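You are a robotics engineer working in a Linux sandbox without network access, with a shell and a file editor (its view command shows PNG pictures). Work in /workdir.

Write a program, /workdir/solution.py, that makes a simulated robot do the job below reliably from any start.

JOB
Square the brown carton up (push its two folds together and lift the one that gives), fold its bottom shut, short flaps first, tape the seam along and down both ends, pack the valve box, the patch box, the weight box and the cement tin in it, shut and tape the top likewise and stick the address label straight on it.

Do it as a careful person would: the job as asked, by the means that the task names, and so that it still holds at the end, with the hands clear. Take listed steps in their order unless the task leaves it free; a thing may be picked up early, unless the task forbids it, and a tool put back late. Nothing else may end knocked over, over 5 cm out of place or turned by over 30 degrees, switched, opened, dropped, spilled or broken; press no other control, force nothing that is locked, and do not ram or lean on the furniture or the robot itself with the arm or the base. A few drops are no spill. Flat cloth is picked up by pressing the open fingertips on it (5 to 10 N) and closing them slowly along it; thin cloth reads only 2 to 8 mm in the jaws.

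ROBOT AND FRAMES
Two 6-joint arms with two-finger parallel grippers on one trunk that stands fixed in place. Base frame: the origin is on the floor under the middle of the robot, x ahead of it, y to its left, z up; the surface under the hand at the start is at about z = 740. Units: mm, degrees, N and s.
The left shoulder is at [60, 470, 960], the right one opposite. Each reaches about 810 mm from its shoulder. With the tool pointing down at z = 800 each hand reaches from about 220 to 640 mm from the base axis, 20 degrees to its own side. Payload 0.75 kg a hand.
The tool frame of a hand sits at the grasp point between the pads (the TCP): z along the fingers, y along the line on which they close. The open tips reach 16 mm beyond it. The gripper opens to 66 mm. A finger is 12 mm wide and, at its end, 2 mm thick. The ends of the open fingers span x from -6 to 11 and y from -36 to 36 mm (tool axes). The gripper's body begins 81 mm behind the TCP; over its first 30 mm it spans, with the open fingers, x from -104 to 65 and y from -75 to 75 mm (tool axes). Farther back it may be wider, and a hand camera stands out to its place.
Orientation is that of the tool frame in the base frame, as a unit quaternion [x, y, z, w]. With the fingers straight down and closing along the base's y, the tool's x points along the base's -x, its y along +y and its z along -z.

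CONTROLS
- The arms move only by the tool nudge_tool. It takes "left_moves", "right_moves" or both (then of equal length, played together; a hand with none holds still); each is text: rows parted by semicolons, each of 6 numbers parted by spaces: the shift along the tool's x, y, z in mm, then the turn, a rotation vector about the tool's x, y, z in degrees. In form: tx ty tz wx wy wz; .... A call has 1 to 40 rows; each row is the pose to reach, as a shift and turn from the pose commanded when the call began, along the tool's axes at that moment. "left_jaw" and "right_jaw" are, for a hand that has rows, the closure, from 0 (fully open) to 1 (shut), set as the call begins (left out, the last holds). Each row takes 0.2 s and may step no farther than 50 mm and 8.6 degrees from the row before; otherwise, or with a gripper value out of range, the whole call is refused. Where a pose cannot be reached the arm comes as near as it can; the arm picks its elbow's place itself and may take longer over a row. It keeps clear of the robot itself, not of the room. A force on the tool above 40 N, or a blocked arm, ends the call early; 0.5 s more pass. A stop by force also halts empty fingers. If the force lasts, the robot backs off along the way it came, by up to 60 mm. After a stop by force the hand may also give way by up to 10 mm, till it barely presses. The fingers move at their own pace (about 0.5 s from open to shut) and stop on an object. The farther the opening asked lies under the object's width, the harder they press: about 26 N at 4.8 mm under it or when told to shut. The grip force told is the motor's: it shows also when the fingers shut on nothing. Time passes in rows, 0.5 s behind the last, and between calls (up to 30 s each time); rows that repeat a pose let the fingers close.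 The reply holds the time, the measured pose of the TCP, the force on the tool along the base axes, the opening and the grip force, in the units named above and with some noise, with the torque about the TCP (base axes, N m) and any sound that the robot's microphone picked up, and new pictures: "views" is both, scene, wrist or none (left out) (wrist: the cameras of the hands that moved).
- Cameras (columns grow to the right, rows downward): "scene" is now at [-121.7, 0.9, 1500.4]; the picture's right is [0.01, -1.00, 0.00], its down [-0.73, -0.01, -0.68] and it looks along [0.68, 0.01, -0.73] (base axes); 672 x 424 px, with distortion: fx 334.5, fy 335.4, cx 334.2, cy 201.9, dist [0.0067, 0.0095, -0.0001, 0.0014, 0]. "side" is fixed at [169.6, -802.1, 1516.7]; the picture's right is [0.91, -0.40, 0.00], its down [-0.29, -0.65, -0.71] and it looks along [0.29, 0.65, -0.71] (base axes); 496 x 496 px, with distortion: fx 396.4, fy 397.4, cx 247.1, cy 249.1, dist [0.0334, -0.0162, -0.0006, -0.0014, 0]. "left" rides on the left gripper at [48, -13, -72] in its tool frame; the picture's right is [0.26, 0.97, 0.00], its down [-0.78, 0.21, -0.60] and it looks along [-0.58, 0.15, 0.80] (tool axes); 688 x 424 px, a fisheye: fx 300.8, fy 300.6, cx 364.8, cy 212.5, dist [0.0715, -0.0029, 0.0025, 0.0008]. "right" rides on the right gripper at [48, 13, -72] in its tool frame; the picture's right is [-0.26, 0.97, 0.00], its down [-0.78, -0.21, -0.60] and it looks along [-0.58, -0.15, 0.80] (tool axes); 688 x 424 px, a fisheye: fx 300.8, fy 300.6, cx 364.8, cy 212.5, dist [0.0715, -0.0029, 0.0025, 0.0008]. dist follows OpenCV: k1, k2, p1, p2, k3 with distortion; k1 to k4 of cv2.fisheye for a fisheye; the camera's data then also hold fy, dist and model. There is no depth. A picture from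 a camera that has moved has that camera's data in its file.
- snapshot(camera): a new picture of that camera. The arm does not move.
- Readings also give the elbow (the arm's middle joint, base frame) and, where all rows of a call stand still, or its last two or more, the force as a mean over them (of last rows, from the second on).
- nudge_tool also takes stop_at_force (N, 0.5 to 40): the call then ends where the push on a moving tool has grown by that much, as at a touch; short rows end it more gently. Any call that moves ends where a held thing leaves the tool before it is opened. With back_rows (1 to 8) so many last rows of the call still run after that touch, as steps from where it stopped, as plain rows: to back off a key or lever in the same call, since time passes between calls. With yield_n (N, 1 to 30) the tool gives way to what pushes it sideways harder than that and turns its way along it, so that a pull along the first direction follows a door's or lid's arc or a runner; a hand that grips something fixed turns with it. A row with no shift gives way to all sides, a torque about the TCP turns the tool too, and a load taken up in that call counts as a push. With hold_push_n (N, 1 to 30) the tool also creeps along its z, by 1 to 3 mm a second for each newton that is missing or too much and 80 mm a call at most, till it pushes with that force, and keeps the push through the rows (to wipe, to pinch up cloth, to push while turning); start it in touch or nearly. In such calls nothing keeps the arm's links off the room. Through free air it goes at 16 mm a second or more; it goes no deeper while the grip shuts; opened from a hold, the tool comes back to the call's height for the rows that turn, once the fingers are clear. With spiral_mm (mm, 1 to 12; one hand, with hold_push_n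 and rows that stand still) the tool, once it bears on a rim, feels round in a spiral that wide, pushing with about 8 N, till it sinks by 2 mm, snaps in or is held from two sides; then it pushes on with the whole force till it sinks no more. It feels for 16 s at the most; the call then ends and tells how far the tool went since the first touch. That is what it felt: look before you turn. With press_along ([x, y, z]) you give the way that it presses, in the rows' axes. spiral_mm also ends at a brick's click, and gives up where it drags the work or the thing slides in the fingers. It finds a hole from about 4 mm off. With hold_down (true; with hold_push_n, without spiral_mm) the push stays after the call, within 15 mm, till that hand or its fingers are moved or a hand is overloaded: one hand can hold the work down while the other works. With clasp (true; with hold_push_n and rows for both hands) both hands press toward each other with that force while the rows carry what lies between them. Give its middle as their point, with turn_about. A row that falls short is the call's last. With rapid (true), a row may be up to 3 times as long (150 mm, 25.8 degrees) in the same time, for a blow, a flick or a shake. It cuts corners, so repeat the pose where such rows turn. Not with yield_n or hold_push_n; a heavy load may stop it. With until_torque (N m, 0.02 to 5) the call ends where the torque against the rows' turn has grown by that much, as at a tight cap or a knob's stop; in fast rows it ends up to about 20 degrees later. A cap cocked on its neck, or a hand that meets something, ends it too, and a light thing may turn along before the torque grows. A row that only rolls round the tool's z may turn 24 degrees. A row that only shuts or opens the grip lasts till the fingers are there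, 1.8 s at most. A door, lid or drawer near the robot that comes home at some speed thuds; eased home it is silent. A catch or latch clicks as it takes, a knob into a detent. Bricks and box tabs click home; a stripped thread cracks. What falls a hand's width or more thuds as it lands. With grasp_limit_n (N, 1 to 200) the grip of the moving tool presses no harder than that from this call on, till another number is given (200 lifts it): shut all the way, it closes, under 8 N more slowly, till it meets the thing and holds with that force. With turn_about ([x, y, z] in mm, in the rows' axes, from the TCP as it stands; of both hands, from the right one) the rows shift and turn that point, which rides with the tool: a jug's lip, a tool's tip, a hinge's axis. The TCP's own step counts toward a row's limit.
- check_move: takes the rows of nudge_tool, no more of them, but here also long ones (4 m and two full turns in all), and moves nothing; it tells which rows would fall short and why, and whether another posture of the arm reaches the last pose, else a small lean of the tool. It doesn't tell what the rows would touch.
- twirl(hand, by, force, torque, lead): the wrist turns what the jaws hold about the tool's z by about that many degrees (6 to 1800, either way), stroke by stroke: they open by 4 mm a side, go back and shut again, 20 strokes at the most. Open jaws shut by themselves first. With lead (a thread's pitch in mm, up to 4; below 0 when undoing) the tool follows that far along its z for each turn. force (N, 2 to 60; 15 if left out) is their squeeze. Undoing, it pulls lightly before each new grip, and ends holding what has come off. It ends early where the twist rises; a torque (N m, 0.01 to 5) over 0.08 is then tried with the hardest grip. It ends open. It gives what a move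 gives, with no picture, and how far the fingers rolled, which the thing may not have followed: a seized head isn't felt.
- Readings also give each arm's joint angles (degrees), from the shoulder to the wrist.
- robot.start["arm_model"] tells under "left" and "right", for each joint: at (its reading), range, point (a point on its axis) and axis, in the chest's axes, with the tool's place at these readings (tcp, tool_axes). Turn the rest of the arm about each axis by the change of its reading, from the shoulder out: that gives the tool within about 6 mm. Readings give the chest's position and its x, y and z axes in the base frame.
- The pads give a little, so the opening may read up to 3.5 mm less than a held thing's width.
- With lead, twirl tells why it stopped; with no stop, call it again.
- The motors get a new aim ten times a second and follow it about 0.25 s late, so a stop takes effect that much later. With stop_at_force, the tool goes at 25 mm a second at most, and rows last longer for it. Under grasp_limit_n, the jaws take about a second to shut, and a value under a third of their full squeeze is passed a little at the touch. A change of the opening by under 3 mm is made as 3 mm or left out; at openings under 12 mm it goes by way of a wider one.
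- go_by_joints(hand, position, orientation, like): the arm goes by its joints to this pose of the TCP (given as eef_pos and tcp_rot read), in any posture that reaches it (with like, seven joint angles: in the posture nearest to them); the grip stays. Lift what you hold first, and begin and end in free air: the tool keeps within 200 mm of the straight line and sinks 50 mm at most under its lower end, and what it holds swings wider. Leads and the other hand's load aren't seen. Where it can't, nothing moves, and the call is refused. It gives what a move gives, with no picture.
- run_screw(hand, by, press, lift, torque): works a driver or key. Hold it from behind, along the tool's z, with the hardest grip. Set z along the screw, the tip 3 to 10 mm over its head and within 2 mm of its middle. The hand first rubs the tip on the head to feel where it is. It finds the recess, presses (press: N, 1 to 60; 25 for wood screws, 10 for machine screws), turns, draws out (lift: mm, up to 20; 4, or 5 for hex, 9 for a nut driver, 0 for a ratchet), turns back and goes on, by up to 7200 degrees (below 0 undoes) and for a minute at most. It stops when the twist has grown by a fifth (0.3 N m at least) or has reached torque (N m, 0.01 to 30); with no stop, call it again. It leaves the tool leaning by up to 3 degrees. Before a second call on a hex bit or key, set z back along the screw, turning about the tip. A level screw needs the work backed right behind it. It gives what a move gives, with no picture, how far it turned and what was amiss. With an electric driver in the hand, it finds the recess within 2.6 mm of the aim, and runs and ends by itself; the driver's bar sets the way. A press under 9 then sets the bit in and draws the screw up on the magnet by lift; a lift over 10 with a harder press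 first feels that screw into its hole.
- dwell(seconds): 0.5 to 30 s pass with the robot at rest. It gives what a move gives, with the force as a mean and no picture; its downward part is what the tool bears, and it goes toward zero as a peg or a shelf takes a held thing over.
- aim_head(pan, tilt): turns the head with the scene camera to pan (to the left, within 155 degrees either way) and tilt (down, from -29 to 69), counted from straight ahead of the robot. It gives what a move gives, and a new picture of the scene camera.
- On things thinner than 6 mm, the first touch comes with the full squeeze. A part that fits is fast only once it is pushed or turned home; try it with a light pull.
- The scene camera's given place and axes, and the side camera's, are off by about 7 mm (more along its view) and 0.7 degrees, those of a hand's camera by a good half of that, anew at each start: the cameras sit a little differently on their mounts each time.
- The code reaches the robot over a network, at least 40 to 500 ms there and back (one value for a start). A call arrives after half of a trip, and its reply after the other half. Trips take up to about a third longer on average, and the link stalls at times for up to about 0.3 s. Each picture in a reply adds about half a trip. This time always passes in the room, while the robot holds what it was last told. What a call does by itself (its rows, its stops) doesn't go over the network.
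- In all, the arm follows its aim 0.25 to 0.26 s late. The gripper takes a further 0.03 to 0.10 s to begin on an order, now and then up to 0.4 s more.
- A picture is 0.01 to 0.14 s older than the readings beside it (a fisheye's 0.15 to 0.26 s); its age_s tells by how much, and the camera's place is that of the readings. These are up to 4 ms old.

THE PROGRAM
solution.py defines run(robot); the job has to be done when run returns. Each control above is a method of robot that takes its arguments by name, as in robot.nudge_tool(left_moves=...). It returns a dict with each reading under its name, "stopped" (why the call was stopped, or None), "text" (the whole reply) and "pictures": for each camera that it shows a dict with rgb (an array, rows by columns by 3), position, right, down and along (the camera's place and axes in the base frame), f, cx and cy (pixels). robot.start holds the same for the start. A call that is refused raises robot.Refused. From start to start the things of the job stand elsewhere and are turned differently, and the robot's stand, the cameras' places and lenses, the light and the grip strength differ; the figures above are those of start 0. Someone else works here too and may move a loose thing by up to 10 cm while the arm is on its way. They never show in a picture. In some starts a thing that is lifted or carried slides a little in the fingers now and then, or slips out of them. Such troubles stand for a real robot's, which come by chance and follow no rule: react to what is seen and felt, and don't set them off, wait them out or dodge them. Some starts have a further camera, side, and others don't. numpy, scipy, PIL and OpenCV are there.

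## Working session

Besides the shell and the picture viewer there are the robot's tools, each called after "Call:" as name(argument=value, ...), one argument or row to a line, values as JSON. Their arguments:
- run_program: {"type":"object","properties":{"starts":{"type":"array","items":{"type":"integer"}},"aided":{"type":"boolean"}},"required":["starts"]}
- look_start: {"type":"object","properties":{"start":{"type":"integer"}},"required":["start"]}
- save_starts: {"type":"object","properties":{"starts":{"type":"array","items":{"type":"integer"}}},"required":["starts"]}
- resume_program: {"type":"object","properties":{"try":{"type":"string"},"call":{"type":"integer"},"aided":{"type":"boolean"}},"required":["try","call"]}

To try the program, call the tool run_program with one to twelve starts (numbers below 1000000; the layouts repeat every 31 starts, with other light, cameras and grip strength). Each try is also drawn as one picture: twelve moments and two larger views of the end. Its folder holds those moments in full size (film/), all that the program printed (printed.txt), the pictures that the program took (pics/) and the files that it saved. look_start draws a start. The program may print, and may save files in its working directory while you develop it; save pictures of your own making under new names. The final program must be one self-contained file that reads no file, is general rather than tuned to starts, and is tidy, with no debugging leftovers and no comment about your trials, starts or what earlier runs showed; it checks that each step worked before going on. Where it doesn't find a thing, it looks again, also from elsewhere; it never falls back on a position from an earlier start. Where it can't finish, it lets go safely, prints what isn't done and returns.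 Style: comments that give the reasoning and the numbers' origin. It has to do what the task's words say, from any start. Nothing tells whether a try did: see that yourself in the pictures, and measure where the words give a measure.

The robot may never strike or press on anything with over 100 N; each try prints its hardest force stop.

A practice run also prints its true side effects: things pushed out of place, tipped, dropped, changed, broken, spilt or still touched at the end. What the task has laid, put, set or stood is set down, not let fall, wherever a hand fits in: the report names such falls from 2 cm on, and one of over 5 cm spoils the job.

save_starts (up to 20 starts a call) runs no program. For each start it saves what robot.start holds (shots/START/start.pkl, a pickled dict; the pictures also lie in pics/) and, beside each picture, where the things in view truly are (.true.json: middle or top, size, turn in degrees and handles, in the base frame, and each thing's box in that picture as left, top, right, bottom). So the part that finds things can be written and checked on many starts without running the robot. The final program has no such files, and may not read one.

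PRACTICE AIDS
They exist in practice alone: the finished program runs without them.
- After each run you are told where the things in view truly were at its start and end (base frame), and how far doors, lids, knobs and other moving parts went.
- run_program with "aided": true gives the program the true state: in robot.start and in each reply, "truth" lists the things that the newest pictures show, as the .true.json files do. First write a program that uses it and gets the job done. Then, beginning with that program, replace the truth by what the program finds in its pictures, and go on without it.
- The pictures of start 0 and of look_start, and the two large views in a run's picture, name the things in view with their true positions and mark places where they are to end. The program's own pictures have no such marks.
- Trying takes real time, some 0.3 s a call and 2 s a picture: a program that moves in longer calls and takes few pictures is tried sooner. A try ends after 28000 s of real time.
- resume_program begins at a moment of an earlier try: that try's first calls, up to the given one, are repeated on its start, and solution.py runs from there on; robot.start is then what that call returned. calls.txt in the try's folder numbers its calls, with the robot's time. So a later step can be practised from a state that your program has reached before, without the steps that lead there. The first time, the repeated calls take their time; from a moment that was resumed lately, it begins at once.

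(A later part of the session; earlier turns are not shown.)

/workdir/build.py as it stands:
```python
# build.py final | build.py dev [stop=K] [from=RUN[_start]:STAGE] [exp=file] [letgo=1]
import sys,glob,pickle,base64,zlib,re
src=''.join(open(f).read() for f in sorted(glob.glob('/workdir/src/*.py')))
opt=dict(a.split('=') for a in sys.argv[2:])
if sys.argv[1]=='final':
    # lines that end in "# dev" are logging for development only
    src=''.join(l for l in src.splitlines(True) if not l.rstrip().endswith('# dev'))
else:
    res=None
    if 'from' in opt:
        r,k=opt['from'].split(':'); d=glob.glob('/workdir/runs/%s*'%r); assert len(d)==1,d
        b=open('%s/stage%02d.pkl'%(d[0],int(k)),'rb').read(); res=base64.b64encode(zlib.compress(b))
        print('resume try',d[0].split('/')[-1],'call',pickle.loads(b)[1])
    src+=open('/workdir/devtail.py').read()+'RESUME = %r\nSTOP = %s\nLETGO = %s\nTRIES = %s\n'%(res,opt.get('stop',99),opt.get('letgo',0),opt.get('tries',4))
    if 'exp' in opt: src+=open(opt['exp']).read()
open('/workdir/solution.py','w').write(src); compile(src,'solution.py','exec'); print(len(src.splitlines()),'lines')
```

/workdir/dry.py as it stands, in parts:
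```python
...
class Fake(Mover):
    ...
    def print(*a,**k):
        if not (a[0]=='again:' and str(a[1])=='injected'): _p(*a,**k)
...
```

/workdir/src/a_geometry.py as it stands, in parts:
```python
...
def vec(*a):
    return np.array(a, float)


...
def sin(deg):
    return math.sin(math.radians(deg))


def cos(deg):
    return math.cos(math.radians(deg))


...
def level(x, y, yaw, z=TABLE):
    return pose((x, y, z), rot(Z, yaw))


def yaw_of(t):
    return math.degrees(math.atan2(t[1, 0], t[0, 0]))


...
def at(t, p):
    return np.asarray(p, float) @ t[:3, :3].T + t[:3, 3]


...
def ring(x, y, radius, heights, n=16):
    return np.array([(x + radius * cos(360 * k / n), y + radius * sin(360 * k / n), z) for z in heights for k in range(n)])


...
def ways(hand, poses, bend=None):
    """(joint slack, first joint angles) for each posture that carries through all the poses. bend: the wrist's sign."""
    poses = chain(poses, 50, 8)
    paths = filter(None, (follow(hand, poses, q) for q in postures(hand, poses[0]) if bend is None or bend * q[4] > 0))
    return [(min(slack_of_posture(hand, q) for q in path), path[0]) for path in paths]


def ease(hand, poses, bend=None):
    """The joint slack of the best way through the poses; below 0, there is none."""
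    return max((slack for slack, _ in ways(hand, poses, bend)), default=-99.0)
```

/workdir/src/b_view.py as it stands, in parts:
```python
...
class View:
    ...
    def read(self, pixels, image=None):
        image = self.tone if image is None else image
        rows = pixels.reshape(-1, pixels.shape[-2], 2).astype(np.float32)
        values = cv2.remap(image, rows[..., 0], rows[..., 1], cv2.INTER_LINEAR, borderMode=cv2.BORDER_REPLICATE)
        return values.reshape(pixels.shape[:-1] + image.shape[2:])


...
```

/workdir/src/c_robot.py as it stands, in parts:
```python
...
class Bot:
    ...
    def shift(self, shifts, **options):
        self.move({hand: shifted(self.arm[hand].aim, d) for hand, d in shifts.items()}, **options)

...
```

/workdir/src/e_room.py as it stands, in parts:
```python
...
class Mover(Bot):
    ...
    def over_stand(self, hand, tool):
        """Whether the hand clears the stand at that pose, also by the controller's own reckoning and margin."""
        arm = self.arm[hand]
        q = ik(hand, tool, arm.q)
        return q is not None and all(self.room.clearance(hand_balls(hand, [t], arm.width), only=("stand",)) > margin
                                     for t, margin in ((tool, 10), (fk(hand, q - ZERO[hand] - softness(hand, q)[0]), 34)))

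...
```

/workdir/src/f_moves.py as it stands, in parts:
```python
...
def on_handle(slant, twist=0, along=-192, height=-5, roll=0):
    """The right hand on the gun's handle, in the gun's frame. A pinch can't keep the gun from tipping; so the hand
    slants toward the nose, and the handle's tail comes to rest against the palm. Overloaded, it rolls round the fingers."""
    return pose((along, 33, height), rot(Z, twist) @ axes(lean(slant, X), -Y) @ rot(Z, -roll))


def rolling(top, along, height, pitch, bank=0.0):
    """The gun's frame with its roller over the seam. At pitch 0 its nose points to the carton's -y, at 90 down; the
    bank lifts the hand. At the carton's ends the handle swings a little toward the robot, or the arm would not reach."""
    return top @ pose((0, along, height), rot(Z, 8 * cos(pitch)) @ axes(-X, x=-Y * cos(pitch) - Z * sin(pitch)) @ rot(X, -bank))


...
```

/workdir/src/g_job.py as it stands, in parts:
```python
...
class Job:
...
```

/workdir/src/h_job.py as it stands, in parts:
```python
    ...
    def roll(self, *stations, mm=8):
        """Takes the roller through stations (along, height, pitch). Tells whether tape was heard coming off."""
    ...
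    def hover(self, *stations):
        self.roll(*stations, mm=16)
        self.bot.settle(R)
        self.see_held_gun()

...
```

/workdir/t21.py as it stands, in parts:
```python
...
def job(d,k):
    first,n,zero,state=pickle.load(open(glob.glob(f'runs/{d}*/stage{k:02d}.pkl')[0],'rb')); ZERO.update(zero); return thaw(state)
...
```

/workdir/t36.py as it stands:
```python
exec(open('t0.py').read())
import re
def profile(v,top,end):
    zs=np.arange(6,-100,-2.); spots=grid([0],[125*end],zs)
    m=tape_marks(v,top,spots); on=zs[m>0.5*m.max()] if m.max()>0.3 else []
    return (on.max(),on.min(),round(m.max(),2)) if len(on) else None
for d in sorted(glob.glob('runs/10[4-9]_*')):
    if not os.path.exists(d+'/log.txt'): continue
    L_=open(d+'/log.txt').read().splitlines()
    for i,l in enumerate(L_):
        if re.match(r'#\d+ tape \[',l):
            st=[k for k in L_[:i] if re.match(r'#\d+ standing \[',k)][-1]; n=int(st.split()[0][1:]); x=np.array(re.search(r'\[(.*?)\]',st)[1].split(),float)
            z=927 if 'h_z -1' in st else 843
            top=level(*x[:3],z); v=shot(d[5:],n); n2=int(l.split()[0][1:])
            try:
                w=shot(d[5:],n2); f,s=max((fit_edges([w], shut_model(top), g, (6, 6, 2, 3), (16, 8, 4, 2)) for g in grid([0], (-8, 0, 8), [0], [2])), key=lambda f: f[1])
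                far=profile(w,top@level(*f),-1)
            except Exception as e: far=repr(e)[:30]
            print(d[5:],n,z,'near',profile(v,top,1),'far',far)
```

```bash
cd /workdir; for d in runs/104_start13 runs/104_start17 runs/104_start4 runs/105_* runs/106_start{0,1,22,5,24,8}; do echo == $d; grep -E "^#[0-9]+ (\[ ?1[0-3][0-9]\.[0-9]? +-(6|26)\. |taped)" $d/log.txt | sed 's/  */ /g; s/^#[0-9]* //; s/\[ /[/g; s/taped.*/T/' | awk '{ if ($0=="T") {print prev; prev=""; print "  --"} else { if ($2!=h && prev!="") print prev; h=$2; prev=$0 } }' | head -12; done | cut -c1-100
```

```text
== runs/104_start13
[135. -6. 12.] lag [-0.5 4. -5.9] 21.8 rip
[132.5 -26. 12. ] lag [-2.1 5.4 -5.4] 21.8 rip
  --
[132.5 -6. 12. ] lag [-2.4 1.5 -6.1] 21.8 rip
[130. -26. 12.] lag [-1.3 2.3 1.6] 21.8 rip
  --
== runs/104_start17
[130. -6. 12.] lag [-0.7 4.1 -3.9] 22.0 rip
[130. -26. 12.] lag [-1. 3.9 -5. ] 22.0 rip
  --
== runs/104_start4
[127.5 -6. 12. ] lag [-0.8 4.6 -4.2] 21.8 rip
[130. -26. 12.] lag [-1.5 2. -1.8] 21.8 rip
  --
[127.5 -6. 12. ] lag [-1.2 3.7 -3.8] 21.8 rip
[125. -26. 12.] lag [-0.2 4.5 1.1] 21.8 rip
  --
== runs/105_start17
[132.5 -6. 12. ] lag [0. 4. -4.3] 21.8 rip
[130. -26. 12.] lag [-0.3 5.7 0.7] 21.8 rip
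  --
== runs/106_start0
[127.5 -6. 12. ] lag [-0.1 6.2 -2.1] 22.0 rip
[127.5 -26. 12. ] lag [-0.8 5.6 -3.7] 22.0 rip
  --
[127.5 -6. 12. ] lag [-0.6 4.4 -2.3] 22.0 rip
[125. -26. 12.] lag [-0.3 5.6 -2.5] 22.0 rip
  --
== runs/106_start1
[135. -6. 12.] lag [0.7 2.8 -5.9] 21.8 rip
[130. -26. 12.] lag [0.3 5.2 -3.7] 21.8 rip
  --
[135. -6. 12.] lag [-4.5 9.6 0.1] 22.5 rip
[137.5 -26. 12. ] lag [-2. 7.7 2.6] 22.5 rip
  --
== runs/106_start22
[127.5 -6. 12. ] lag [0. 5.6 -4.2] 21.8 rip
[130. -26. 12.] lag [-1.1 3.1 -1. ] 21.8 rip
  --
[130. -6. 12.] lag [-2.4 3.1 -6. ] 22.0 rip
[130. -26. 12.] lag [-2.8 3.1 -3.6] 22.0 rip
  --
== runs/106_start5
[127.5 -6. 12. ] lag [-0.4 4.1 -3.8] 21.7 rip
[127.5 -26. 12. ] lag [-1.9 3.7 -5.7] 21.7 rip
  --
[125. -6. 12.] lag [-1.9 5.8 -3.1] 21.8 rip
[125. -26. 12.] lag [-1.2 5.3 -3.3] 21.8 rip
  --
== runs/106_start24
[120. -6. 12.] lag [0.3 5.1 -6.6] 21.6 rip
[117.5 -26. 12. ] lag [-0.6 6.5 -7.5] 21.6 rip
  --
[125. -6. 12.] lag [0.3 3.8 -5.8] 21.6 rip
[110. -26. 12.] lag [-5.1 11. -5.5] 21.6
  --
[130. -6. 12.] lag [-0.5 4.2 -5.3] 21.6 rip
[130. -26. 12.] lag [-1. 3.7 -6. ] 21.6 rip
  --
[120. -6. 12.] lag [-0.5 4.1 -7.4] 21.6 rip
[120. -26. 12.] lag [-1.8 3.7 -8.6] 21.6 rip
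  --
== runs/106_start8
[115. -6. 12.] lag [-3.3 5.5 -4.8] 23.1
[100. -26. 12.] lag [-5. 9.8 -3.5] 24.8
[130. -6. 12.] lag [-0.7 4.8 -2.8] 22.4 rip
[120. -26. 12.] lag [-2.2 10.1 -2.1] 22.8
  --
[115. -6. 12.] lag [-1.8 5.3 -3.7] 23.8
[105. -26. 12.] lag [-3.5 10.7 -2.4] 24.4
  --
[115. -6. 12.] lag [-2.1 5.9 -4.5] 23.4
```

```bash
cd /workdir; cat > x5.py <<'E'
def tape_wall(self, end, heights, attitude):
    arm = self.bot.arm[R]
    hs = list(range(-80, -1, 5))[::-end]
    self.hover((148 * end, *attitude(hs[0])))
    self.bot.shift({L: 8 * end * self.top[:3, 1]})
    for along in (138, 134, 131, 129):
        self.roll((along * end, *attitude(hs[0])), mm=4)
    for h in hs[1:]:
        self.roll((129 * end, *attitude(h)), mm=4)
Job.tape_wall = tape_wall
E
python3 build.py dev from=106_start24:7 tries=1 stop=9 exp=x5.py
```

```text
resume try 106_start24 call 257
2680 lines
```

Call:
resume_program(
  try="106_start24",
  call=257,
  aided=true,
)

```text
start 24: the program ran to its end; ended at 1046 s after 341 calls; force stops 0; side effects: none; picture: runs/110_start24/film.png
truly, at the start (base frame, mm): valve box middle [314.0, 68.0, 761.0], turned -11.0 degrees; brown carton inside top [436.0, -171.0, 828.0], turned -94.0 degrees; patch box middle [338.0, 211.0, 756.0], turned -79.0 degrees; weight box middle [474.0, 192.0, 757.0], turned -9.0 degrees; cement tin middle [423.0, 14.0, 766.0], turned 105.0 degrees; address label middle [513.0, 69.0, 815.0], turned -88.0 degrees; brown carton left bottom flap middle [393.0, -133.0, 749.0], turned to 0.0 degrees (shut 90.0, open 0.0); brown carton front bottom flap middle [386.0, -167.0, 742.0], turned to 0.0 degrees (shut 90.0, open 0.0); brown carton left wall middle [483.0, -140.0, 749.0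], turned to 2.0 degrees (shut 90.0, open 0.0); brown carton back bottom flap middle [374.0, -337.0, 752.0], turned to 0.0 degrees (shut 90.0, open 0.0); brown carton right bottom flap middle [375.0, -372.0, 745.0], turned to -0.0 degrees (shut 90.0, open 0.0); brown carton back wall middle [467.0, -344.0, 752.0], turned to 178.0 degrees (shut 90.0, open 0.0); brown carton left top flap middle [572.0, -146.0, 749.0], turned to 0.0 degrees (shut 90.0, open 0.0); label feeder middle [539.0, 70.0, 777.0], turned -88.0 degrees; brown carton front top flap middle [574.0, -182.0, 742.0], turned to 0.0 degrees (shut 90.0, open 0.0); brown carton right wall middle [464.0, -379.0, 745.0], turned to 2.0 degrees (shut 90.0, open 0.0)
truly, at the end (base frame, mm): brown carton middle [322.0, -234.0, 876.0], turned -46.0 degrees; valve box middle [300.0, 297.0, 761.0], turned 45.0 degrees; brown carton inside top [384.0, -173.0, 921.0], turned -46.0 degrees; patch box middle [360.0, 225.0, 756.0], turned -40.0 degrees; weight box middle [474.0, 192.0, 757.0], turned -9.0 degrees; cement tin middle [567.0, 179.0, 766.0], turned 105.0 degrees; address label middle [513.0, 69.0, 815.0], turned -88.0 degrees; brown carton right bottom flap middle [438.0, -229.0, 923.0], turned to 90.0 degrees (shut 90.0, open 0.0); brown carton right wall middle [468.0, -260.0, 876.0], turned to 90.9 degrees (shut 90.0, open 0.0); brown carton front bottom flap middle [353.0, -204.0, 927.0], turned to 90.2 degrees (shut 90.0, open 0.0); brown carton back bottom flap middle [414.0, -141.0, 927.0], turned to 90.3 degrees (shut 90.0, open 0.0); brown carton right top flap middle [468.0, -260.0, 787.0], turned to -0.1 degrees (shut 90.0, open 0.0); brown carton back wall middle [445.0, -111.0, 876.0],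 turned to 89.1 degrees (shut 90.0, open 0.0); brown carton left bottom flap middle [329.0, -115.0, 923.0], turned to 90.0 degrees (shut 90.0, open 0.0); brown carton front top flap middle [323.0, -233.0, 783.0], turned to 1.7 degrees (shut 90.0, open 0.0); brown carton left wall middle [299.0, -85.0, 876.0], turned to 90.9 degrees (shut 90.0, open 0.0)
truly, parts that move: brown carton left bottom flap turns from 90 (shut) to 0 (open) degrees: 0 at the start, 0 to 90 on the way, 90 at the end; brown carton front bottom flap turns from 90 (shut) to 0 (open) degrees: 0 at the start, 0 to 90.3 on the way, 90.2 at the end; brown carton left wall turns from 90 (shut) to 0 (open) degrees: 2 at the start, 2 to 90.9 on the way, 90.9 at the end; brown carton back bottom flap turns from 90 (shut) to 0 (open) degrees: 0 at the start, 0 to 90.3 on the way, 90.3 at the end; brown carton right bottom flap turns from 90 (shut) to 0 (open) degrees: -0 at the start, -0 to 90 on the way, 90 at the end; brown carton back wall turns from 90 (shut) to 0 (open) degrees: 178 at the start, 89.1 to 178 on the way, 89.1 at the end; brown carton left top flap turns from 90 (shut) to 0 (open) degrees: 0 at the start, 0 to 0.3 on the way, 0.3 at the end; brown carton front top flap turns from 90 (shut) to 0 (open) degrees: 0 at the start, 0 to 2.3 on the way, 1.7 at the end
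tape has a gap
tape has a gap
tape has a gap
again: the tape has a gap [('finish_taping', 2336)]
FAILED 8 put the gun back and check the bottom's tape Trouble('the tape has a gap')
```

```bash
cd /workdir; cat runs/110_start24/log.txt | grep -v "nudge_tool *heard" | sed "s/ [lrfk][bt]=-\?[0-9]*\b//g; s/  */ /g" | cut -c1-160; sed -i 's/10\[4-9\]_/11*_/' t36.py; python3 t36.py | sed 's/np.float[0-9]*//g'
```

```text
#258 seam hold [-1.8 9.5 3.3]
#259 standing [ 375.1 -163.8 43.1 -1.3 90.1 87.9 92.4 88.9] 0.56 K [ 382.5 -171.6 876.2] yaw 44.0 l_z 0.00 h_z -1.00 th 91
#259 seam hold [-6.8 19.2 3.3]
#263 far end [ -1.1 -11.5 0.8 -0.2] 0.35
#266 gun [ 616.5 -604.9 769. ] -5 1.0
#275 held [ 51.4 -0.6 -194.6 -6.3 -0.4] 0.86 w 21.6 roller [-136.1 -425.3 -120.8]
#278 held [ 51.8 0.4 -195.2 -6. -0.6] 0.83 w 21.6 roller [ -5.9 -196.3 17.4]
#279 [-148. -80. 153. 0.] lag [-2.4 1. -4.8] at [ -3.9 -148. -88.5] 21.6
#282 held [ 51.7 0.3 -195.9 -5.8 -0.6] 0.86 w 21.6 roller [ -1. -146.2 -84.1]
#284 [-138. -80. 153. 0.] lag [ -0.2 1.2 -10.3] at [ -0.1 -136.7 -89.8] 21.6
#285 [-134. -80. 153. 0.] lag [-1.6 -2. -8.9] at [ 0. -136.5 -90.2] 21.6
#286 [-131. -80. 153. 0.] lag [-2.6 -4.6 -7.8] at [ 0.2 -136.4 -89.5] 21.6
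#287 [-129. -80. 153. 0.] lag [-3.9 -6. -7.7] at [ -0.2 -136. -89.6] 21.6
#288 [-129. -75. 153. 0.] lag [-4.1 -5.5 -9.9] at [ 0.1 -135.7 -87.3] 21.6
#289 [-129. -70. 153. 0.] lag [ -4.1 -5.2 -10.9] at [ -1. -134.9 -82. ] 21.6
#290 [-129. -65. 153. 0.] lag [-3.9 -5.8 -8.9] at [ -0.4 -135.4 -74.7] 21.6
#291 [-129. -60. 153. 0.] lag [-3.1 -5.5 -8.1] at [ 0.6 -135.2 -69.2] 21.6
#292 [-129. -55. 153. 0.] lag [ -3.1 -5.4 -10.3] at [ 0.5 -135.2 -66.6] 21.6
#293 [-129. -50. 153. 0.] lag [-3.2 -5.5 -8.8] at [ 0.5 -135.4 -60.5] 21.6
#294 [-129. -45. 153. 0.] lag [-3.3 -5.8 -9.6] at [ -0.5 -135.4 -55.7] 21.6
#295 [-129. -40. 153. 0.] lag [ -3.6 -5.4 -10.3] at [ -1.3 -135.2 -52. ] 21.6
#296 [-129. -35. 153. 0.] lag [-3.5 -5.6 -9.8] at [ -0.9 -135.4 -46.5] 21.6 rip
#297 [-129. -30. 153. 0.] lag [-3.5 -5.7 -9.3] at [ -1.3 -135.3 -40.6] 21.6
#298 [-129. -25. 153. 0.] lag [ -3.6 -5.5 -11. ] at [ -1.8 -135.3 -38. ] 21.6
#299 [-129. -20. 153. 0.] lag [ -3.6 -5.5 -10.8] at [ -2. -135.4 -33.1] 21.6 rip
#300 [-129. -15. 153. 0.] lag [ -3.3 -6. -10.7] at [ -1.6 -135.8 -27.6] 21.9
#301 [-129. -10. 153. 0.] lag [ -3.5 -5.7 -10.6] at [ -1.6 -135.4 -22.3] 21.9
#302 [-129. -5. 153. 0.] lag [ -3.6 -5.6 -11.9] at [ -1.7 -135.4 -18.7] 21.9
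#303 [-113. 35. 90.] lag [ 1.7 -0.8 -7.6] at [ -2.5 -111. 28.1] 21.9
#306 held [ 52. -0.8 -194.1 -6.8 -0.4] 0.76 w 21.9 roller [ -0.6 -117.5 33.5]
#307 [-113. 14. 90.] lag [-0.4 -0.3 -2.6] at [ -0.3 -113.7 11.3] 21.9
#308 [-113. 12. 90.] lag [-0.8 -0.5 -0.4] at [ 0.2 -113.3 11.6] 21.9
#309 [-113. 10. 90.] lag [-1.7 -0.4 0.7] at [ 0.1 -113.4 10.6] 21.9
#310 [-113. 8. 90.] lag [-1.5 -0.4 3.7] at [ 1.6 -113.6 11.6] 21.6
#311 [-113. 6. 90.] lag [-2.3 0. 4.9] at [ 1.5 -113.6 10.7] 21.6 rip
#312 [-113. 2. 90.] lag [-1.8 -0. 9.2] at [ 3.8 -114.1 10.9] 21.6
#313 [-95. 2. 90.] lag [-3.3 -1.2 9.5] at [ 2.1 -97.8 11.1] 21.6 rip
#314 [-35. 2. 90.] lag [-1.2 -1.3 9.8] at [ 4.7 -37.3 11.5] 21.6 rip rip
#319 [35. 2. 90.] lag [-1.8 -2.1 9.5] at [ 4.2 33.8 11.6] 21.6 rip
#320 [110. 2. 90.] lag [-1.6 -2.3 9.3] at [ 4. 109.1 11.4] 21.6 rip rip
#321 [146. 20. 55.] lag [-2.8 2.2 -5.2] at [ -5.6 150.8 13.6] 21.6
#322 [148. -5. 5. 20.] lag [-1.6 0.8 -2.5] at [ -3.5 149.5 -10.9] 21.6
#325 held [ 52.4 -0.4 -199.3 -5.4 0.1] 0.88 w 21.6 roller [ 2.9 144.2 -8.4]
#327 [138. -5. 5. 20.] lag [-1.1 0.4 -6. ] at [ -1. 137.8 -8.3] 21.6
#328 [134. -5. 5. 20.] lag [-0.5 1.8 -8. ] at [ -0.9 135.3 -11.1] 21.6
#329 [131. -5. 5. 20.] lag [-1.8 3.9 -5.8] at [ 0.3 135. -10.8] 21.6
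#330 [129. -5. 5. 20.] lag [-2.9 5.5 -5.7] at [ 0.4 134.8 -11.2] 21.6
#331 [129. -10. 5. 20.] lag [-2.8 5.7 -1.7] at [ 0.7 135.3 -13.3] 21.6
#332 [129. -15. 5. 20.] lag [-2.2 4.8 -1.6] at [ 1.6 134.7 -19.2] 21.6
#333 [129. -20. 5. 20.] lag [-3. 5.2 -1.1] at [ 1. 135.1 -23.6] 21.6
#334 [129. -25. 5. 20.] lag [-2.9 5.4 -1.4] at [ 1. 135.2 -28.5] 21.6
#335 [129. -30. 5. 20.] lag [-3.6 5.1 -5.1] at [ -0.1 134.8 -37.4] 21.6
#336 [129. -35. 5. 20.] lag [-2.5 5.3 -6.1] at [ 0.2 134.8 -42.5] 21.6
#337 [129. -40. 5. 20.] lag [-2.6 5.1 -3.7] at [ -0.2 134.6 -45.2] 21.6
#338 [129. -45. 5. 20.] lag [-2.1 4.4 -2.4] at [ -0.2 134.2 -50. ] 21.6
#339 [129. -50. 5. 20.] lag [-2.5 4.1 -2.6] at [ -1. 133.8 -55.2] 21.6
#340 [129. -55. 5. 20.] lag [-2.6 4. -2.1] at [ -1.2 133.8 -59.9] 21.6
#341 [129. -60. 5. 20.] lag [-3.2 4.5 -1.6] at [ -0.9 134.6 -65.3] 21.6
#342 [129. -65. 5. 20.] lag [-3.3 4.3 -2.5] at [ -0.9 134.2 -70.6] 21.6
#343 [129. -70. 5. 20.] lag [-3.3 4.3 -7.2] at [ -1.4 133.6 -78. ] 21.6
#344 [129. -75. 5. 20.] lag [-3.3 4.3 -4.1] at [ -1.3 133.8 -80.4] 21.6
#345 [129. -80. 5. 20.] lag [-3.5 4.2 -5. ] at [ -1.7 133.6 -86.2] 21.6
#346 taped K [ 383.7 -172.4 876.2] yaw 44.1 l_z 0.00 h_z -1.00 th 91
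#347 [160. 110. 70.] lag [-3.2 1.9 -5.4] at [ -6.4 162.6 104.6] 21.6 snap
#349 === done 7 tape the bottom cpu 8 t 640.1
#351 held [ 52.7 0.4 -199.3 -5.7 0. ] 0.89 w 21.6 roller [ -6.1 165.4 105.4]
#354 laid r at [ 420.6 -558.4 766.3] err [ 0.2 -1.3 3. ] [ 0.1 -0.3 -0.2] F [ 3.4 -0.1 11.3] w 21.6
#358 gun [ 605.7 -576.6 769. ] 2 1.0
#361 standing [ 375.4 -164.4 43.9 -2.3 80.5 86.8 31.3 47.7] 0.56 K [ 383.8 -172.6 876.1] yaw 44.2 l_z -0.00 h_z -1.00 th 91
#365 far end [ -0.5 -12.2 0.2 0.1] 0.30
#365 tape [[ 4. 3. 5. 6. 7. 9. 11. 11. 11. 12. 13. 13. 0. -1. 0. 0.]
 [ 32. 38. 43. 48. 55. 61. 64. 65. 63. 60. 59. 57. 0. 0. 112. 108.]]
#365 PRINT tape has a gap
#366 seam hold [354.6 244.1 357.3]
#366 seam hold [354.6 244.1 357.3]
#372 standing [ 375.2 -164.4 43.9 -2.4 80. 86.4 31. 47.6] 0.55 K [ 383.7 -172.5 876. ] yaw 44.2 l_z -0.00 h_z -1.00 th 91
#380 far end [ -0.6 -12.2 0.2 -0.3] 0.33
#383 gun [ 616.9 -577.4 769. ] 4 1.0
#392 held [ 50.5 -0.8 -193.9 -7.9 -0.6] 0.83 w 21.9 roller [-139.3 -422.8 -115. ]
#395 held [ 50.9 0.3 -194.6 -7.5 -0.6] 0.79 w 21.9 roller [ -2.1 -198.8 15.7]
#396 [-148. -80. 153. 0.] lag [-3.4 2.1 -6.2] at [ -4.4 -146.9 -89.4] 21.9
#399 held [ 51. -0. -195. -7.7 -0.6] 0.82 w 21.9 roller [ -3.1 -146.4 -87. ]
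#401 [-138. -80. 153. 0.] lag [ -2. 0.4 -12.7] at [ -1.5 -137.3 -91.5] 21.9
#402 [-134. -80. 153. 0.] lag [ -3.5 -2.8 -11.6] at [ -1.6 -137.1 -92. ] 21.9
#403 [-131. -80. 153. 0.] lag [-4.2 -5.8 -9.7] at [ -1. -137.5 -91.1] 21.9
#404 [-129. -80. 153. 0.] lag [-4.6 -7.3 -9.4] at [ -1.2 -137.1 -91.1] 21.9
#405 [-129. -75. 153. 0.] lag [ -5. -6.3 -10.6] at [ -1.2 -136.5 -88.2] 21.9
#406 [-129. -70. 153. 0.] lag [ -4.9 -6.6 -11.5] at [ -1.9 -136.2 -82.5] 21.9
#407 [-129. -65. 153. 0.] lag [ -5.1 -6.8 -10.5] at [ -2.5 -136.5 -77.1] 21.9
#408 [-129. -60. 153. 0.] lag [ -4.1 -6.6 -10.8] at [ -1.7 -136.1 -71.5] 21.9
#409 [-129. -55. 153. 0.] lag [ -4.2 -6.4 -11.1] at [ -1.9 -135.9 -67.1] 21.9
#410 [-129. -50. 153. 0.] lag [-4.1 -6.5 -9.2] at [ -1.6 -136.3 -60.9] 21.9
#411 [-129. -45. 153. 0.] lag [-4.1 -6.5 -8.8] at [ -1.3 -136.5 -56. ] 21.9
#412 [-129. -40. 153. 0.] lag [ -4. -6.6 -10.9] at [ -1.3 -136.4 -52.5] 21.9
#413 [-129. -35. 153. 0.] lag [ -4.2 -6.5 -10.2] at [ -1.5 -136.4 -47.2] 21.9 rip
#414 [-129. -30. 153. 0.] lag [ -4.3 -6.3 -12.4] at [ -1.6 -136.3 -44.7] 21.9
#415 [-129. -25. 153. 0.] lag [ -4.3 -6.4 -11.3] at [ -1.5 -136.3 -38.4] 21.9
#416 [-129. -20. 153. 0.] lag [ -4.4 -6.1 -13.3] at [ -2.3 -136.2 -36. ] 21.9 rip
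#417 [-129. -15. 153. 0.] lag [ -4.3 -6.4 -12.4] at [ -2.4 -136.1 -29.2] 21.9
#418 [-129. -10. 153. 0.] lag [ -4.2 -6.6 -12.6] at [ -2.3 -136.1 -23.9] 21.9
#419 [-129. -5. 153. 0.] lag [ -4.3 -6.5 -13. ] at [ -2.4 -136.2 -19.8] 21.9
#420 [-113. 35. 90.] lag [ 1.9 -1. -10.4] at [ -1.9 -111.1 25.3] 21.9
#423 held [ 51.1 -0.8 -193.5 -8.2 -0.6] 0.82 w 21.9 roller [ -2. -114.8 33.5]
#424 [-113. 14. 90.] lag [-1.2 1.4 -2.7] at [ -2.1 -111.6 11.3] 21.9
#425 [-113. 12. 90.] lag [-0.9 0.7 -0.9] at [ -0.5 -112.3 11.1] 21.9
#426 [-113. 10. 90.] lag [-1.5 1.4 1.1] at [ -1.3 -111.2 11.2] 21.9
#427 [-113. 8. 90.] lag [-2.1 0.6 3.4] at [ -0.8 -111.7 11.5] 21.9
#428 [-113. 6. 90.] lag [-2.8 0.8 5.3] at [ -1.2 -111.8 11.3] 21.9 rip
#429 [-113. 2. 90.] lag [-3. 0.4 8.7] at [ 1.1 -113.3 10.5] 21.9
#430 [-95. 2. 90.] lag [-5.2 -0.1 8.9] at [ -0.2 -95.9 10.6] 21.9 rip
#431 [-35. 2. 90.] lag [-3.7 0.4 8.9] at [ 0.8 -34.8 10.7] 21.9 rip rip
#436 [35. 2. 90.] lag [-3.1 -1.1 8.8] at [ 2.4 34.6 10.8] 21.9 rip rip
#437 [110. 2. 90.] lag [-1.6 -1.8 8.7] at [ 3.8 108.8 10.6] 21.9 rip rip
#438 [146. 20. 55.] lag [-3.5 0.9 -5.6] at [ -6.4 149.4 13.3] 21.9
#439 [148. -5. 5. 20.] lag [-2. 1.2 -5.8] at [ -3.8 149.8 -13.6] 21.9
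#442 held [ 49.8 -0.8 -194. -7.2 -0.5] 0.79 w 21.9 roller [ -5.2 147.6 -7.3]
#444 [138. -5. 5. 20.] lag [ 0.6 1.5 -8.6] at [ 0.5 139. -11.5] 21.9
#445 [134. -5. 5. 20.] lag [ 0. 1.3 -8.6] at [ -0.2 134.9 -11.8] 21.9
#446 [131. -5. 5. 20.] lag [-1.1 3.9 -7.7] at [ 0.4 134.8 -11.9] 21.9
#447 [129. -5. 5. 20.] lag [-1.7 6.2 -7.9] at [ 1.1 135.3 -12.7] 21.9
#448 [129. -10. 5. 20.] lag [-2. 5.7 -3.8] at [ 0.4 135. -14.6] 21.9
#449 [129. -15. 5. 20.] lag [-2.7 6.1 -3.5] at [ 0.1 135.6 -19.7] 21.9
#450 [129. -20. 5. 20.] lag [-2.9 5.8 -3.3] at [ 0.1 135.4 -24.9] 21.9
#451 [129. -25. 5. 20.] lag [-2.8 6. -3. ] at [ 0.5 135.6 -29.6] 21.9
#452 [129. -30. 5. 20.] lag [-2.6 6.2 -3.6] at [ 1. 135.5 -34.4] 21.9
#453 [129. -35. 5. 20.] lag [-2.5 6.2 -3.7] at [ 1.1 135.6 -39.3] 21.9
#454 [129. -40. 5. 20.] lag [-2. 5.5 -4. ] at [ 1. 134.8 -44.6] 21.9
#455 [129. -45. 5. 20.] lag [-3. 5.5 -2.4] at [ 0.4 135.1 -48.9] 21.9
#456 [129. -50. 5. 20.] lag [-3. 5.5 -2.5] at [ 0.4 135. -53.8] 21.9
#457 [129. -55. 5. 20.] lag [-3.1 5.4 -2.6] at [ 0.3 134.9 -59. ] 21.9
#458 [129. -60. 5. 20.] lag [-3.1 5.4 -4.5] at [ 0.5 134.8 -65.5] 21.9
#459 [129. -65. 5. 20.] lag [-3. 5.6 -3.3] at [ 0.7 135. -69.4] 21.9
#460 [129. -70. 5. 20.] lag [-3.1 5.4 -2.8] at [ 0.4 134.8 -73.9] 21.9
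#461 [129. -75. 5. 20.] lag [-3.1 5.5 -2.5] at [ 0.5 134.9 -78.7] 21.9
#462 [129. -80. 5. 20.] lag [-3.3 5.2 -2. ] at [ 0.1 134.6 -82.9] 21.9
#463 taped K [ 383.6 -172.4 876.2] yaw 44.1 l_z 0.00 h_z -1.00 th 91
#464 [160. 110. 70.] lag [-0.6 2.9 -9.2] at [ -4.7 162. 101.2] 21.9 snap
#468 held [ 50.2 0.4 -194.2 -7.3 -0.3] 0.88 w 21.9 roller [ -3. 166.8 102. ]
#471 laid r at [ 422.2 -560.4 767.3] err [ 1.5 -2. 5.6] [-0.3 -0.9 -0.3] F [ 1.3 -1. 20.9] w 21.6
#475 gun [ 610. -574.7 769. ] 3 1.0
#478 standing [ 375. -164.2 43.7 -2.5 80.1 86.8 31.3 47.3] 0.55 K [ 383.5 -172.5 876.1] yaw 44.0 l_z -0.00 h_z -1.00 th 91
#482 far end [ -0.6 -11.9 0.4 -0.2] 0.30
#482 tape [[ 4. 3. 5. 6. 8. 10. 10. 11. 11. 12. 13. 12. -1. -1. 0. 0.]
 [ 32. 38. 43. 49. 56. 60. 64. 65. 63. 0. 59. 56. 0. 0. 110. 106.]]
#482 PRINT tape has a gap
#483 seam hold [356.6 246.8 353.7]
#483 seam hold [356.6 246.8 353.7]
#489 standing [ 374.9 -164.2 43.7 -2.7 79.8 86.6 31.2 47.3] 0.54 K [ 383.5 -172.5 876.1] yaw 44.0 l_z -0.00 h_z -1.00 th 91
#497 far end [ -0.4 -12.4 0.4 -0.2] 0.33
#500 gun [ 620.3 -576.6 769. ] 5 1.0
#509 held [ 50.8 -1.1 -195.2 -7.1 -0.6] 0.80 w 21.6 roller [-137. -426.5 -115.8]
#512 held [ 54. 0.2 -197.7 -3.1 -0.7] 0.84 w 21.6 roller [ 10.8 -196.6 17.1]
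#513 [-148. -80. 153. 0.] lag [-2.2 0.1 -5.7] at [ -3.8 -148.8 -89. ] 21.6
#516 held [ 53.8 -0. -198.5 -3.3 -0.6] 0.84 w 21.6 roller [ -1.7 -148.8 -82.9]
#518 [-138. -80. 153. 0.] lag [-0.7 1.1 -8.1] at [ -0. -137.1 -88.7] 21.6
#519 [-134. -80. 153. 0.] lag [-1.2 -1.9 -5.9] at [ 0.3 -136.9 -88.3] 21.6
#520 [-131. -80. 153. 0.] lag [-2.2 -4.4 -6.2] at [ -0.1 -136.2 -88.1] 21.6
#521 [-129. -80. 153. 0.] lag [-3. -6.5 -5. ] at [ 0.4 -136.8 -87.8] 21.6
#522 [-129. -75. 153. 0.] lag [-3.3 -6. -7.7] at [ 0.2 -136.3 -85.5] 21.6
#523 [-129. -70. 153. 0.] lag [-3.4 -5.8 -7.5] at [ -0.8 -135.9 -79.9] 21.6
#524 [-129. -65. 153. 0.] lag [-3.1 -6.4 -7.5] at [ -0. -136.3 -74.1] 21.6
#525 [-129. -60. 153. 0.] lag [-3. -6.5 -6.5] at [ 0.3 -136.5 -68.2] 21.6
#526 [-129. -55. 153. 0.] lag [-3.3 -6. -5.8] at [ -0.3 -136.1 -62.9] 21.6
#527 [-129. -50. 153. 0.] lag [-3.4 -6.1 -8. ] at [ -1.3 -136. -60.2] 21.6
#528 [-129. -45. 153. 0.] lag [-3.4 -6.1 -7.9] at [ -1.4 -136.2 -55.7] 21.6
#529 [-129. -40. 153. 0.] lag [-3.5 -6. -7.9] at [ -1.4 -136.1 -50.7] 21.6
#530 [-129. -35. 153. 0.] lag [-3.8 -5.6 -7.4] at [ -1.6 -135.8 -45.4] 21.6 rip
#531 [-129. -30. 153. 0.] lag [-3.8 -5.6 -8.3] at [ -1.4 -136. -41.6] 21.6
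#532 [-129. -25. 153. 0.] lag [-3.8 -5.7 -9.6] at [ -1.4 -136. -37.7] 21.6 rip
#533 [-129. -20. 153. 0.] lag [-3.7 -5.9 -9.8] at [ -1.2 -135.9 -32.1] 21.6
#534 [-129. -15. 153. 0.] lag [-3.7 -6. -8.2] at [ -1.6 -136. -25.4] 21.6
#535 [-129. -10. 153. 0.] lag [-4.9 -6.1 -6.9] at [ -3.2 -136.3 -20. ] 21.6
#536 [-129. -5. 153. 0.] lag [-4.7 -6.5 -9.4] at [ -3.2 -136.3 -16.5] 21.6 rip
#537 [-113. 35. 90.] lag [-0.3 -0.6 -8.6] at [ -4.4 -110.9 27. ] 21.6
#540 held [ 54.4 -0.8 -197.2 -3. -0.5] 0.85 w 21.6 roller [ 0.1 -115.8 32.3]
#541 [-113. 14. 90.] lag [-0.5 0.4 -2.4] at [ -1.3 -112. 11.7] 21.6
#542 [-113. 12. 90.] lag [-0.9 0.8 -1.4] at [ -1.2 -111.6 10.7] 21.6
#543 [-113. 10. 90.] lag [-1.3 1.4 1.1] at [ -0.4 -110.9 11.2] 21.6
#544 [-113. 8. 90.] lag [-2. 1. 3.] at [ 0. -111.6 11. ] 21.6 rip
#545 [-113. 4. 90.] lag [-2.7 0.6 6.7] at [ 1.4 -113.2 10.5] 21.6
#546 [-95. 4. 90.] lag [-4. 0.1 7.4] at [ -1. -96.7 11.1] 21.6 rip
#547 [-35. 4. 90.] lag [-1.7 -1.1 7.1] at [ 2. -36.8 11. ] 21.6 rip rip
#552 [35. 4. 90.] lag [-3.9 -0.1 7. ] at [-0.4 34.8 10.9] 21.6 rip rip
#553 [110. 4. 90.] lag [-1.2 -2.2 7.3] at [ 2.3 108.3 11.3] 21.6 rip rip
#554 [146. 20. 55.] lag [-2.3 1.5 -4. ] at [ -5.3 150.3 14.7] 21.6
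#555 [148. -5. 5. 20.] lag [-3.4 -0. -4. ] at [ -5. 148.5 -11.5] 21.6
#558 held [ 53.5 -0.8 -197.2 -2.5 -0.1] 0.84 w 21.6 roller [ -1.9 148.7 -4.5]
#560 [138. -5. 5. 20.] lag [ 0.7 2.5 -7.1] at [ 1.7 140.3 -10.7] 21.6
#561 [134. -5. 5. 20.] lag [ 1.5 2.4 -7.6] at [ 2.9 136.2 -11.4] 21.6
#562 [131. -5. 5. 20.] lag [-0.2 4.1 -5.4] at [ 2.5 135.4 -10.7] 21.6
#563 [129. -5. 5. 20.] lag [-1.1 5.9 -4.9] at [ 2.8 135.4 -10.7] 21.6
#564 [129. -10. 5. 20.] lag [-1.7 5.6 -3.6] at [ 1.5 135.3 -15.2] 21.6
#565 [129. -15. 5. 20.] lag [-1.9 5.6 -2.3] at [ 0.8 135.3 -19.3] 21.6
#566 [129. -20. 5. 20.] lag [-2.3 5.4 -1.9] at [ -0.1 135.2 -24.3] 21.6
#567 [129. -25. 5. 20.] lag [-2.1 5.6 -2.5] at [ 0.5 135.4 -29.7] 21.6
#568 [129. -30. 5. 20.] lag [-2.1 5.7 -2.8] at [ 0.3 135.5 -35.2] 21.6
#569 [129. -35. 5. 20.] lag [-2.3 5.5 -2.6] at [ -0.1 135.3 -40.2] 21.6
#570 [129. -40. 5. 20.] lag [-2. 5.8 -2.8] at [ 0.6 135.6 -45.3] 21.6
#571 [129. -45. 5. 20.] lag [-2.1 5.6 -0.9] at [ 0.4 135.5 -48.6] 21.6
#572 [129. -50. 5. 20.] lag [-2.2 5.5 -1.8] at [ 0.3 135.4 -54.5] 21.6
#573 [129. -55. 5. 20.] lag [-2.3 5.4 -3.3] at [ 0.4 135.3 -61. ] 21.6
#574 [129. -60. 5. 20.] lag [-2.3 5.5 -3.2] at [ 0.3 135.4 -65.9] 21.6
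#575 [129. -65. 5. 20.] lag [-2.5 5.1 -2.7] at [ 0.2 135. -70.5] 21.6
#576 [129. -70. 5. 20.] lag [-2.3 5.2 -4.3] at [ 0.6 135. -76.5] 21.6
#577 [129. -75. 5. 20.] lag [-2.4 5.1 -3.5] at [ 0.7 134.9 -80.8] 21.6
#578 [129. -80. 5. 20.] lag [-3.4 5.5 -2.6] at [ -0.6 135.5 -85.5] 21.6
#579 taped K [ 383.6 -172.4 876.2] yaw 44.1 l_z 0.00 h_z -1.00 th 91
#580 [160. 110. 70.] lag [-1.6 2. -6.1] at [ -4.2 162.7 103.8] 21.6 snap
#584 held [ 54.1 -0.1 -197.4 -2.7 -0. ] 0.90 w 21.6 roller [ -1.5 165.7 103.4]
#587 laid r at [ 419.6 -562.3 768.9] err [-1.2 -2. 2.6] [-0.1 -0.3 0.1] F [-0.7 -0.1 18.4] w 21.6
#591 gun [ 604.1 -573.6 769. ] 4 1.0
#594 standing [ 375.1 -164.3 43.7 -2.6 80.1 86.6 31.3 46.9] 0.55 K [ 383.5 -172.5 876.1] yaw 44.0 l_z -0.00 h_z -1.00 th 91
#598 far end [ -0.5 -12.2 0.4 -0. ] 0.30
#598 tape [[ 5. 3. 4. 6. 9. 10. 11. 11. 11. 13. 13. 13. -1. -1. 0. 0.]
 [ 33. 37. 42. 47. 55. 60. 63. 64. 63. 61. 59. 57. 0. 0. 114. 109.]]
#598 PRINT tape has a gap
#598 PRINT again: the tape has a gap [('finish_taping', 2336)]
#598 FAILED 8 put the gun back and check the bottom's tape Trouble('the tape has a gap') [('attempt', 1571), ('finish_taping', 2336)]
110_start24 361 927 near None far ((-2.0), (-56.0), (1.13))
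110_start24 478 927 near None far ((-2.0), (-58.0), (1.1))
110_start24 594 927 near None far ((-2.0), (-56.0), (1.23))
```

```bash
cd /workdir; cat t21.py | head -20; grep -n "GUN_BALLS" -A3 src/e_room.py | head -12; cat > t37.py <<'E'
exec(open('t21.py').read())
for d in ('106_start0','106_start1','106_start22','106_start5','108_start8','104_start4','104_start13'):
    J=job(d,17); b=J.bot; top=J.top; J.hold=vec(49,0,-196,-10)
    q=max(ways(R,[rolling(top,*s)@on_handle(*J.hold) for s in [(148,-6,12,10),(110,0,90)]],1),key=lambda o:o[0])[1]; b.arm[R].q=q; b.arm[R].width=22
    out=[]
    for bank in (10,14):
        for h in (-6,-26,-43):
            for pitch in range(3,30):
                tools=[rolling(top,a,h,pitch,bank)@on_handle(*J.hold) for a in (148,125)]
                if ease(R,tools,1)>3 and all(b.over_stand(R,t) for t in tools): break
            out.append(pitch)
    print(d,top[:2,3],round(yaw_of(top)),out,[round(ease(R,[rolling(top,-140,-38,p)@on_handle(*J.hold)],1)) for p in (147,150,153)])
for p in (153,151,149,147):
    g=rolling(level(0,0,0,103),-135,-44,p); print(p,at(g,ring(-105,59,55,(-24,24),60))[:,2].min().round(1), 198*sin(180-p)-33*cos(180-p))
E
python3 t37.py
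```

```text
exec(open('t0.py').read())
tail=open('devtail.py').read()
exec(tail[tail.index('def thaw'):tail.index('def truth_carton')])
def job(d,k):
    first,n,zero,state=pickle.load(open(glob.glob(f'runs/{d}*/stage{k:02d}.pkl')[0],'rb')); ZERO.update(zero); return thaw(state)
def log(*a): pass
10:GUN_BALLS = np.array([(0, 0, 0, 27), (-40, 22, 0, 30), (-105, 59, 0, 58), (-150, 10, 0, 30), (-230, 33, 0, 22), (-280, 33, 0, 22)], float)
11-
12-
13-def placed(t, balls):
106_start0 [ 409.4 -179.4] 36 [7, 11, 15, 6, 10, 14] [26, 23, 20]
106_start1 [ 391.  -192.8] 35 [7, 12, 16, 6, 11, 15] [29, 26, 24]
106_start22 [ 405.6 -180.9] 37 [6, 10, 13, 5, 9, 13] [25, 23, 20]
106_start5 [ 404.6 -181. ] 38 [6, 11, 15, 6, 10, 14] [25, 22, 19]
108_start8 [ 402.7 -184.4] 37 [6, 11, 15, 6, 10, 14] [25, 23, 20]
104_start4 [ 397.1 -188.1] 38 [6, 10, 13, 5, 9, 13] [26, 23, 20]
104_start13 [ 403.9 -184.2] 37 [8, 12, 16, 7, 11, 16] [26, 23, 20]
153 -0.8 60.48690365021412
151 3.3 67.12985447317467
149 7.5 73.69101790902101
147 11.8 80.16240019077637
```

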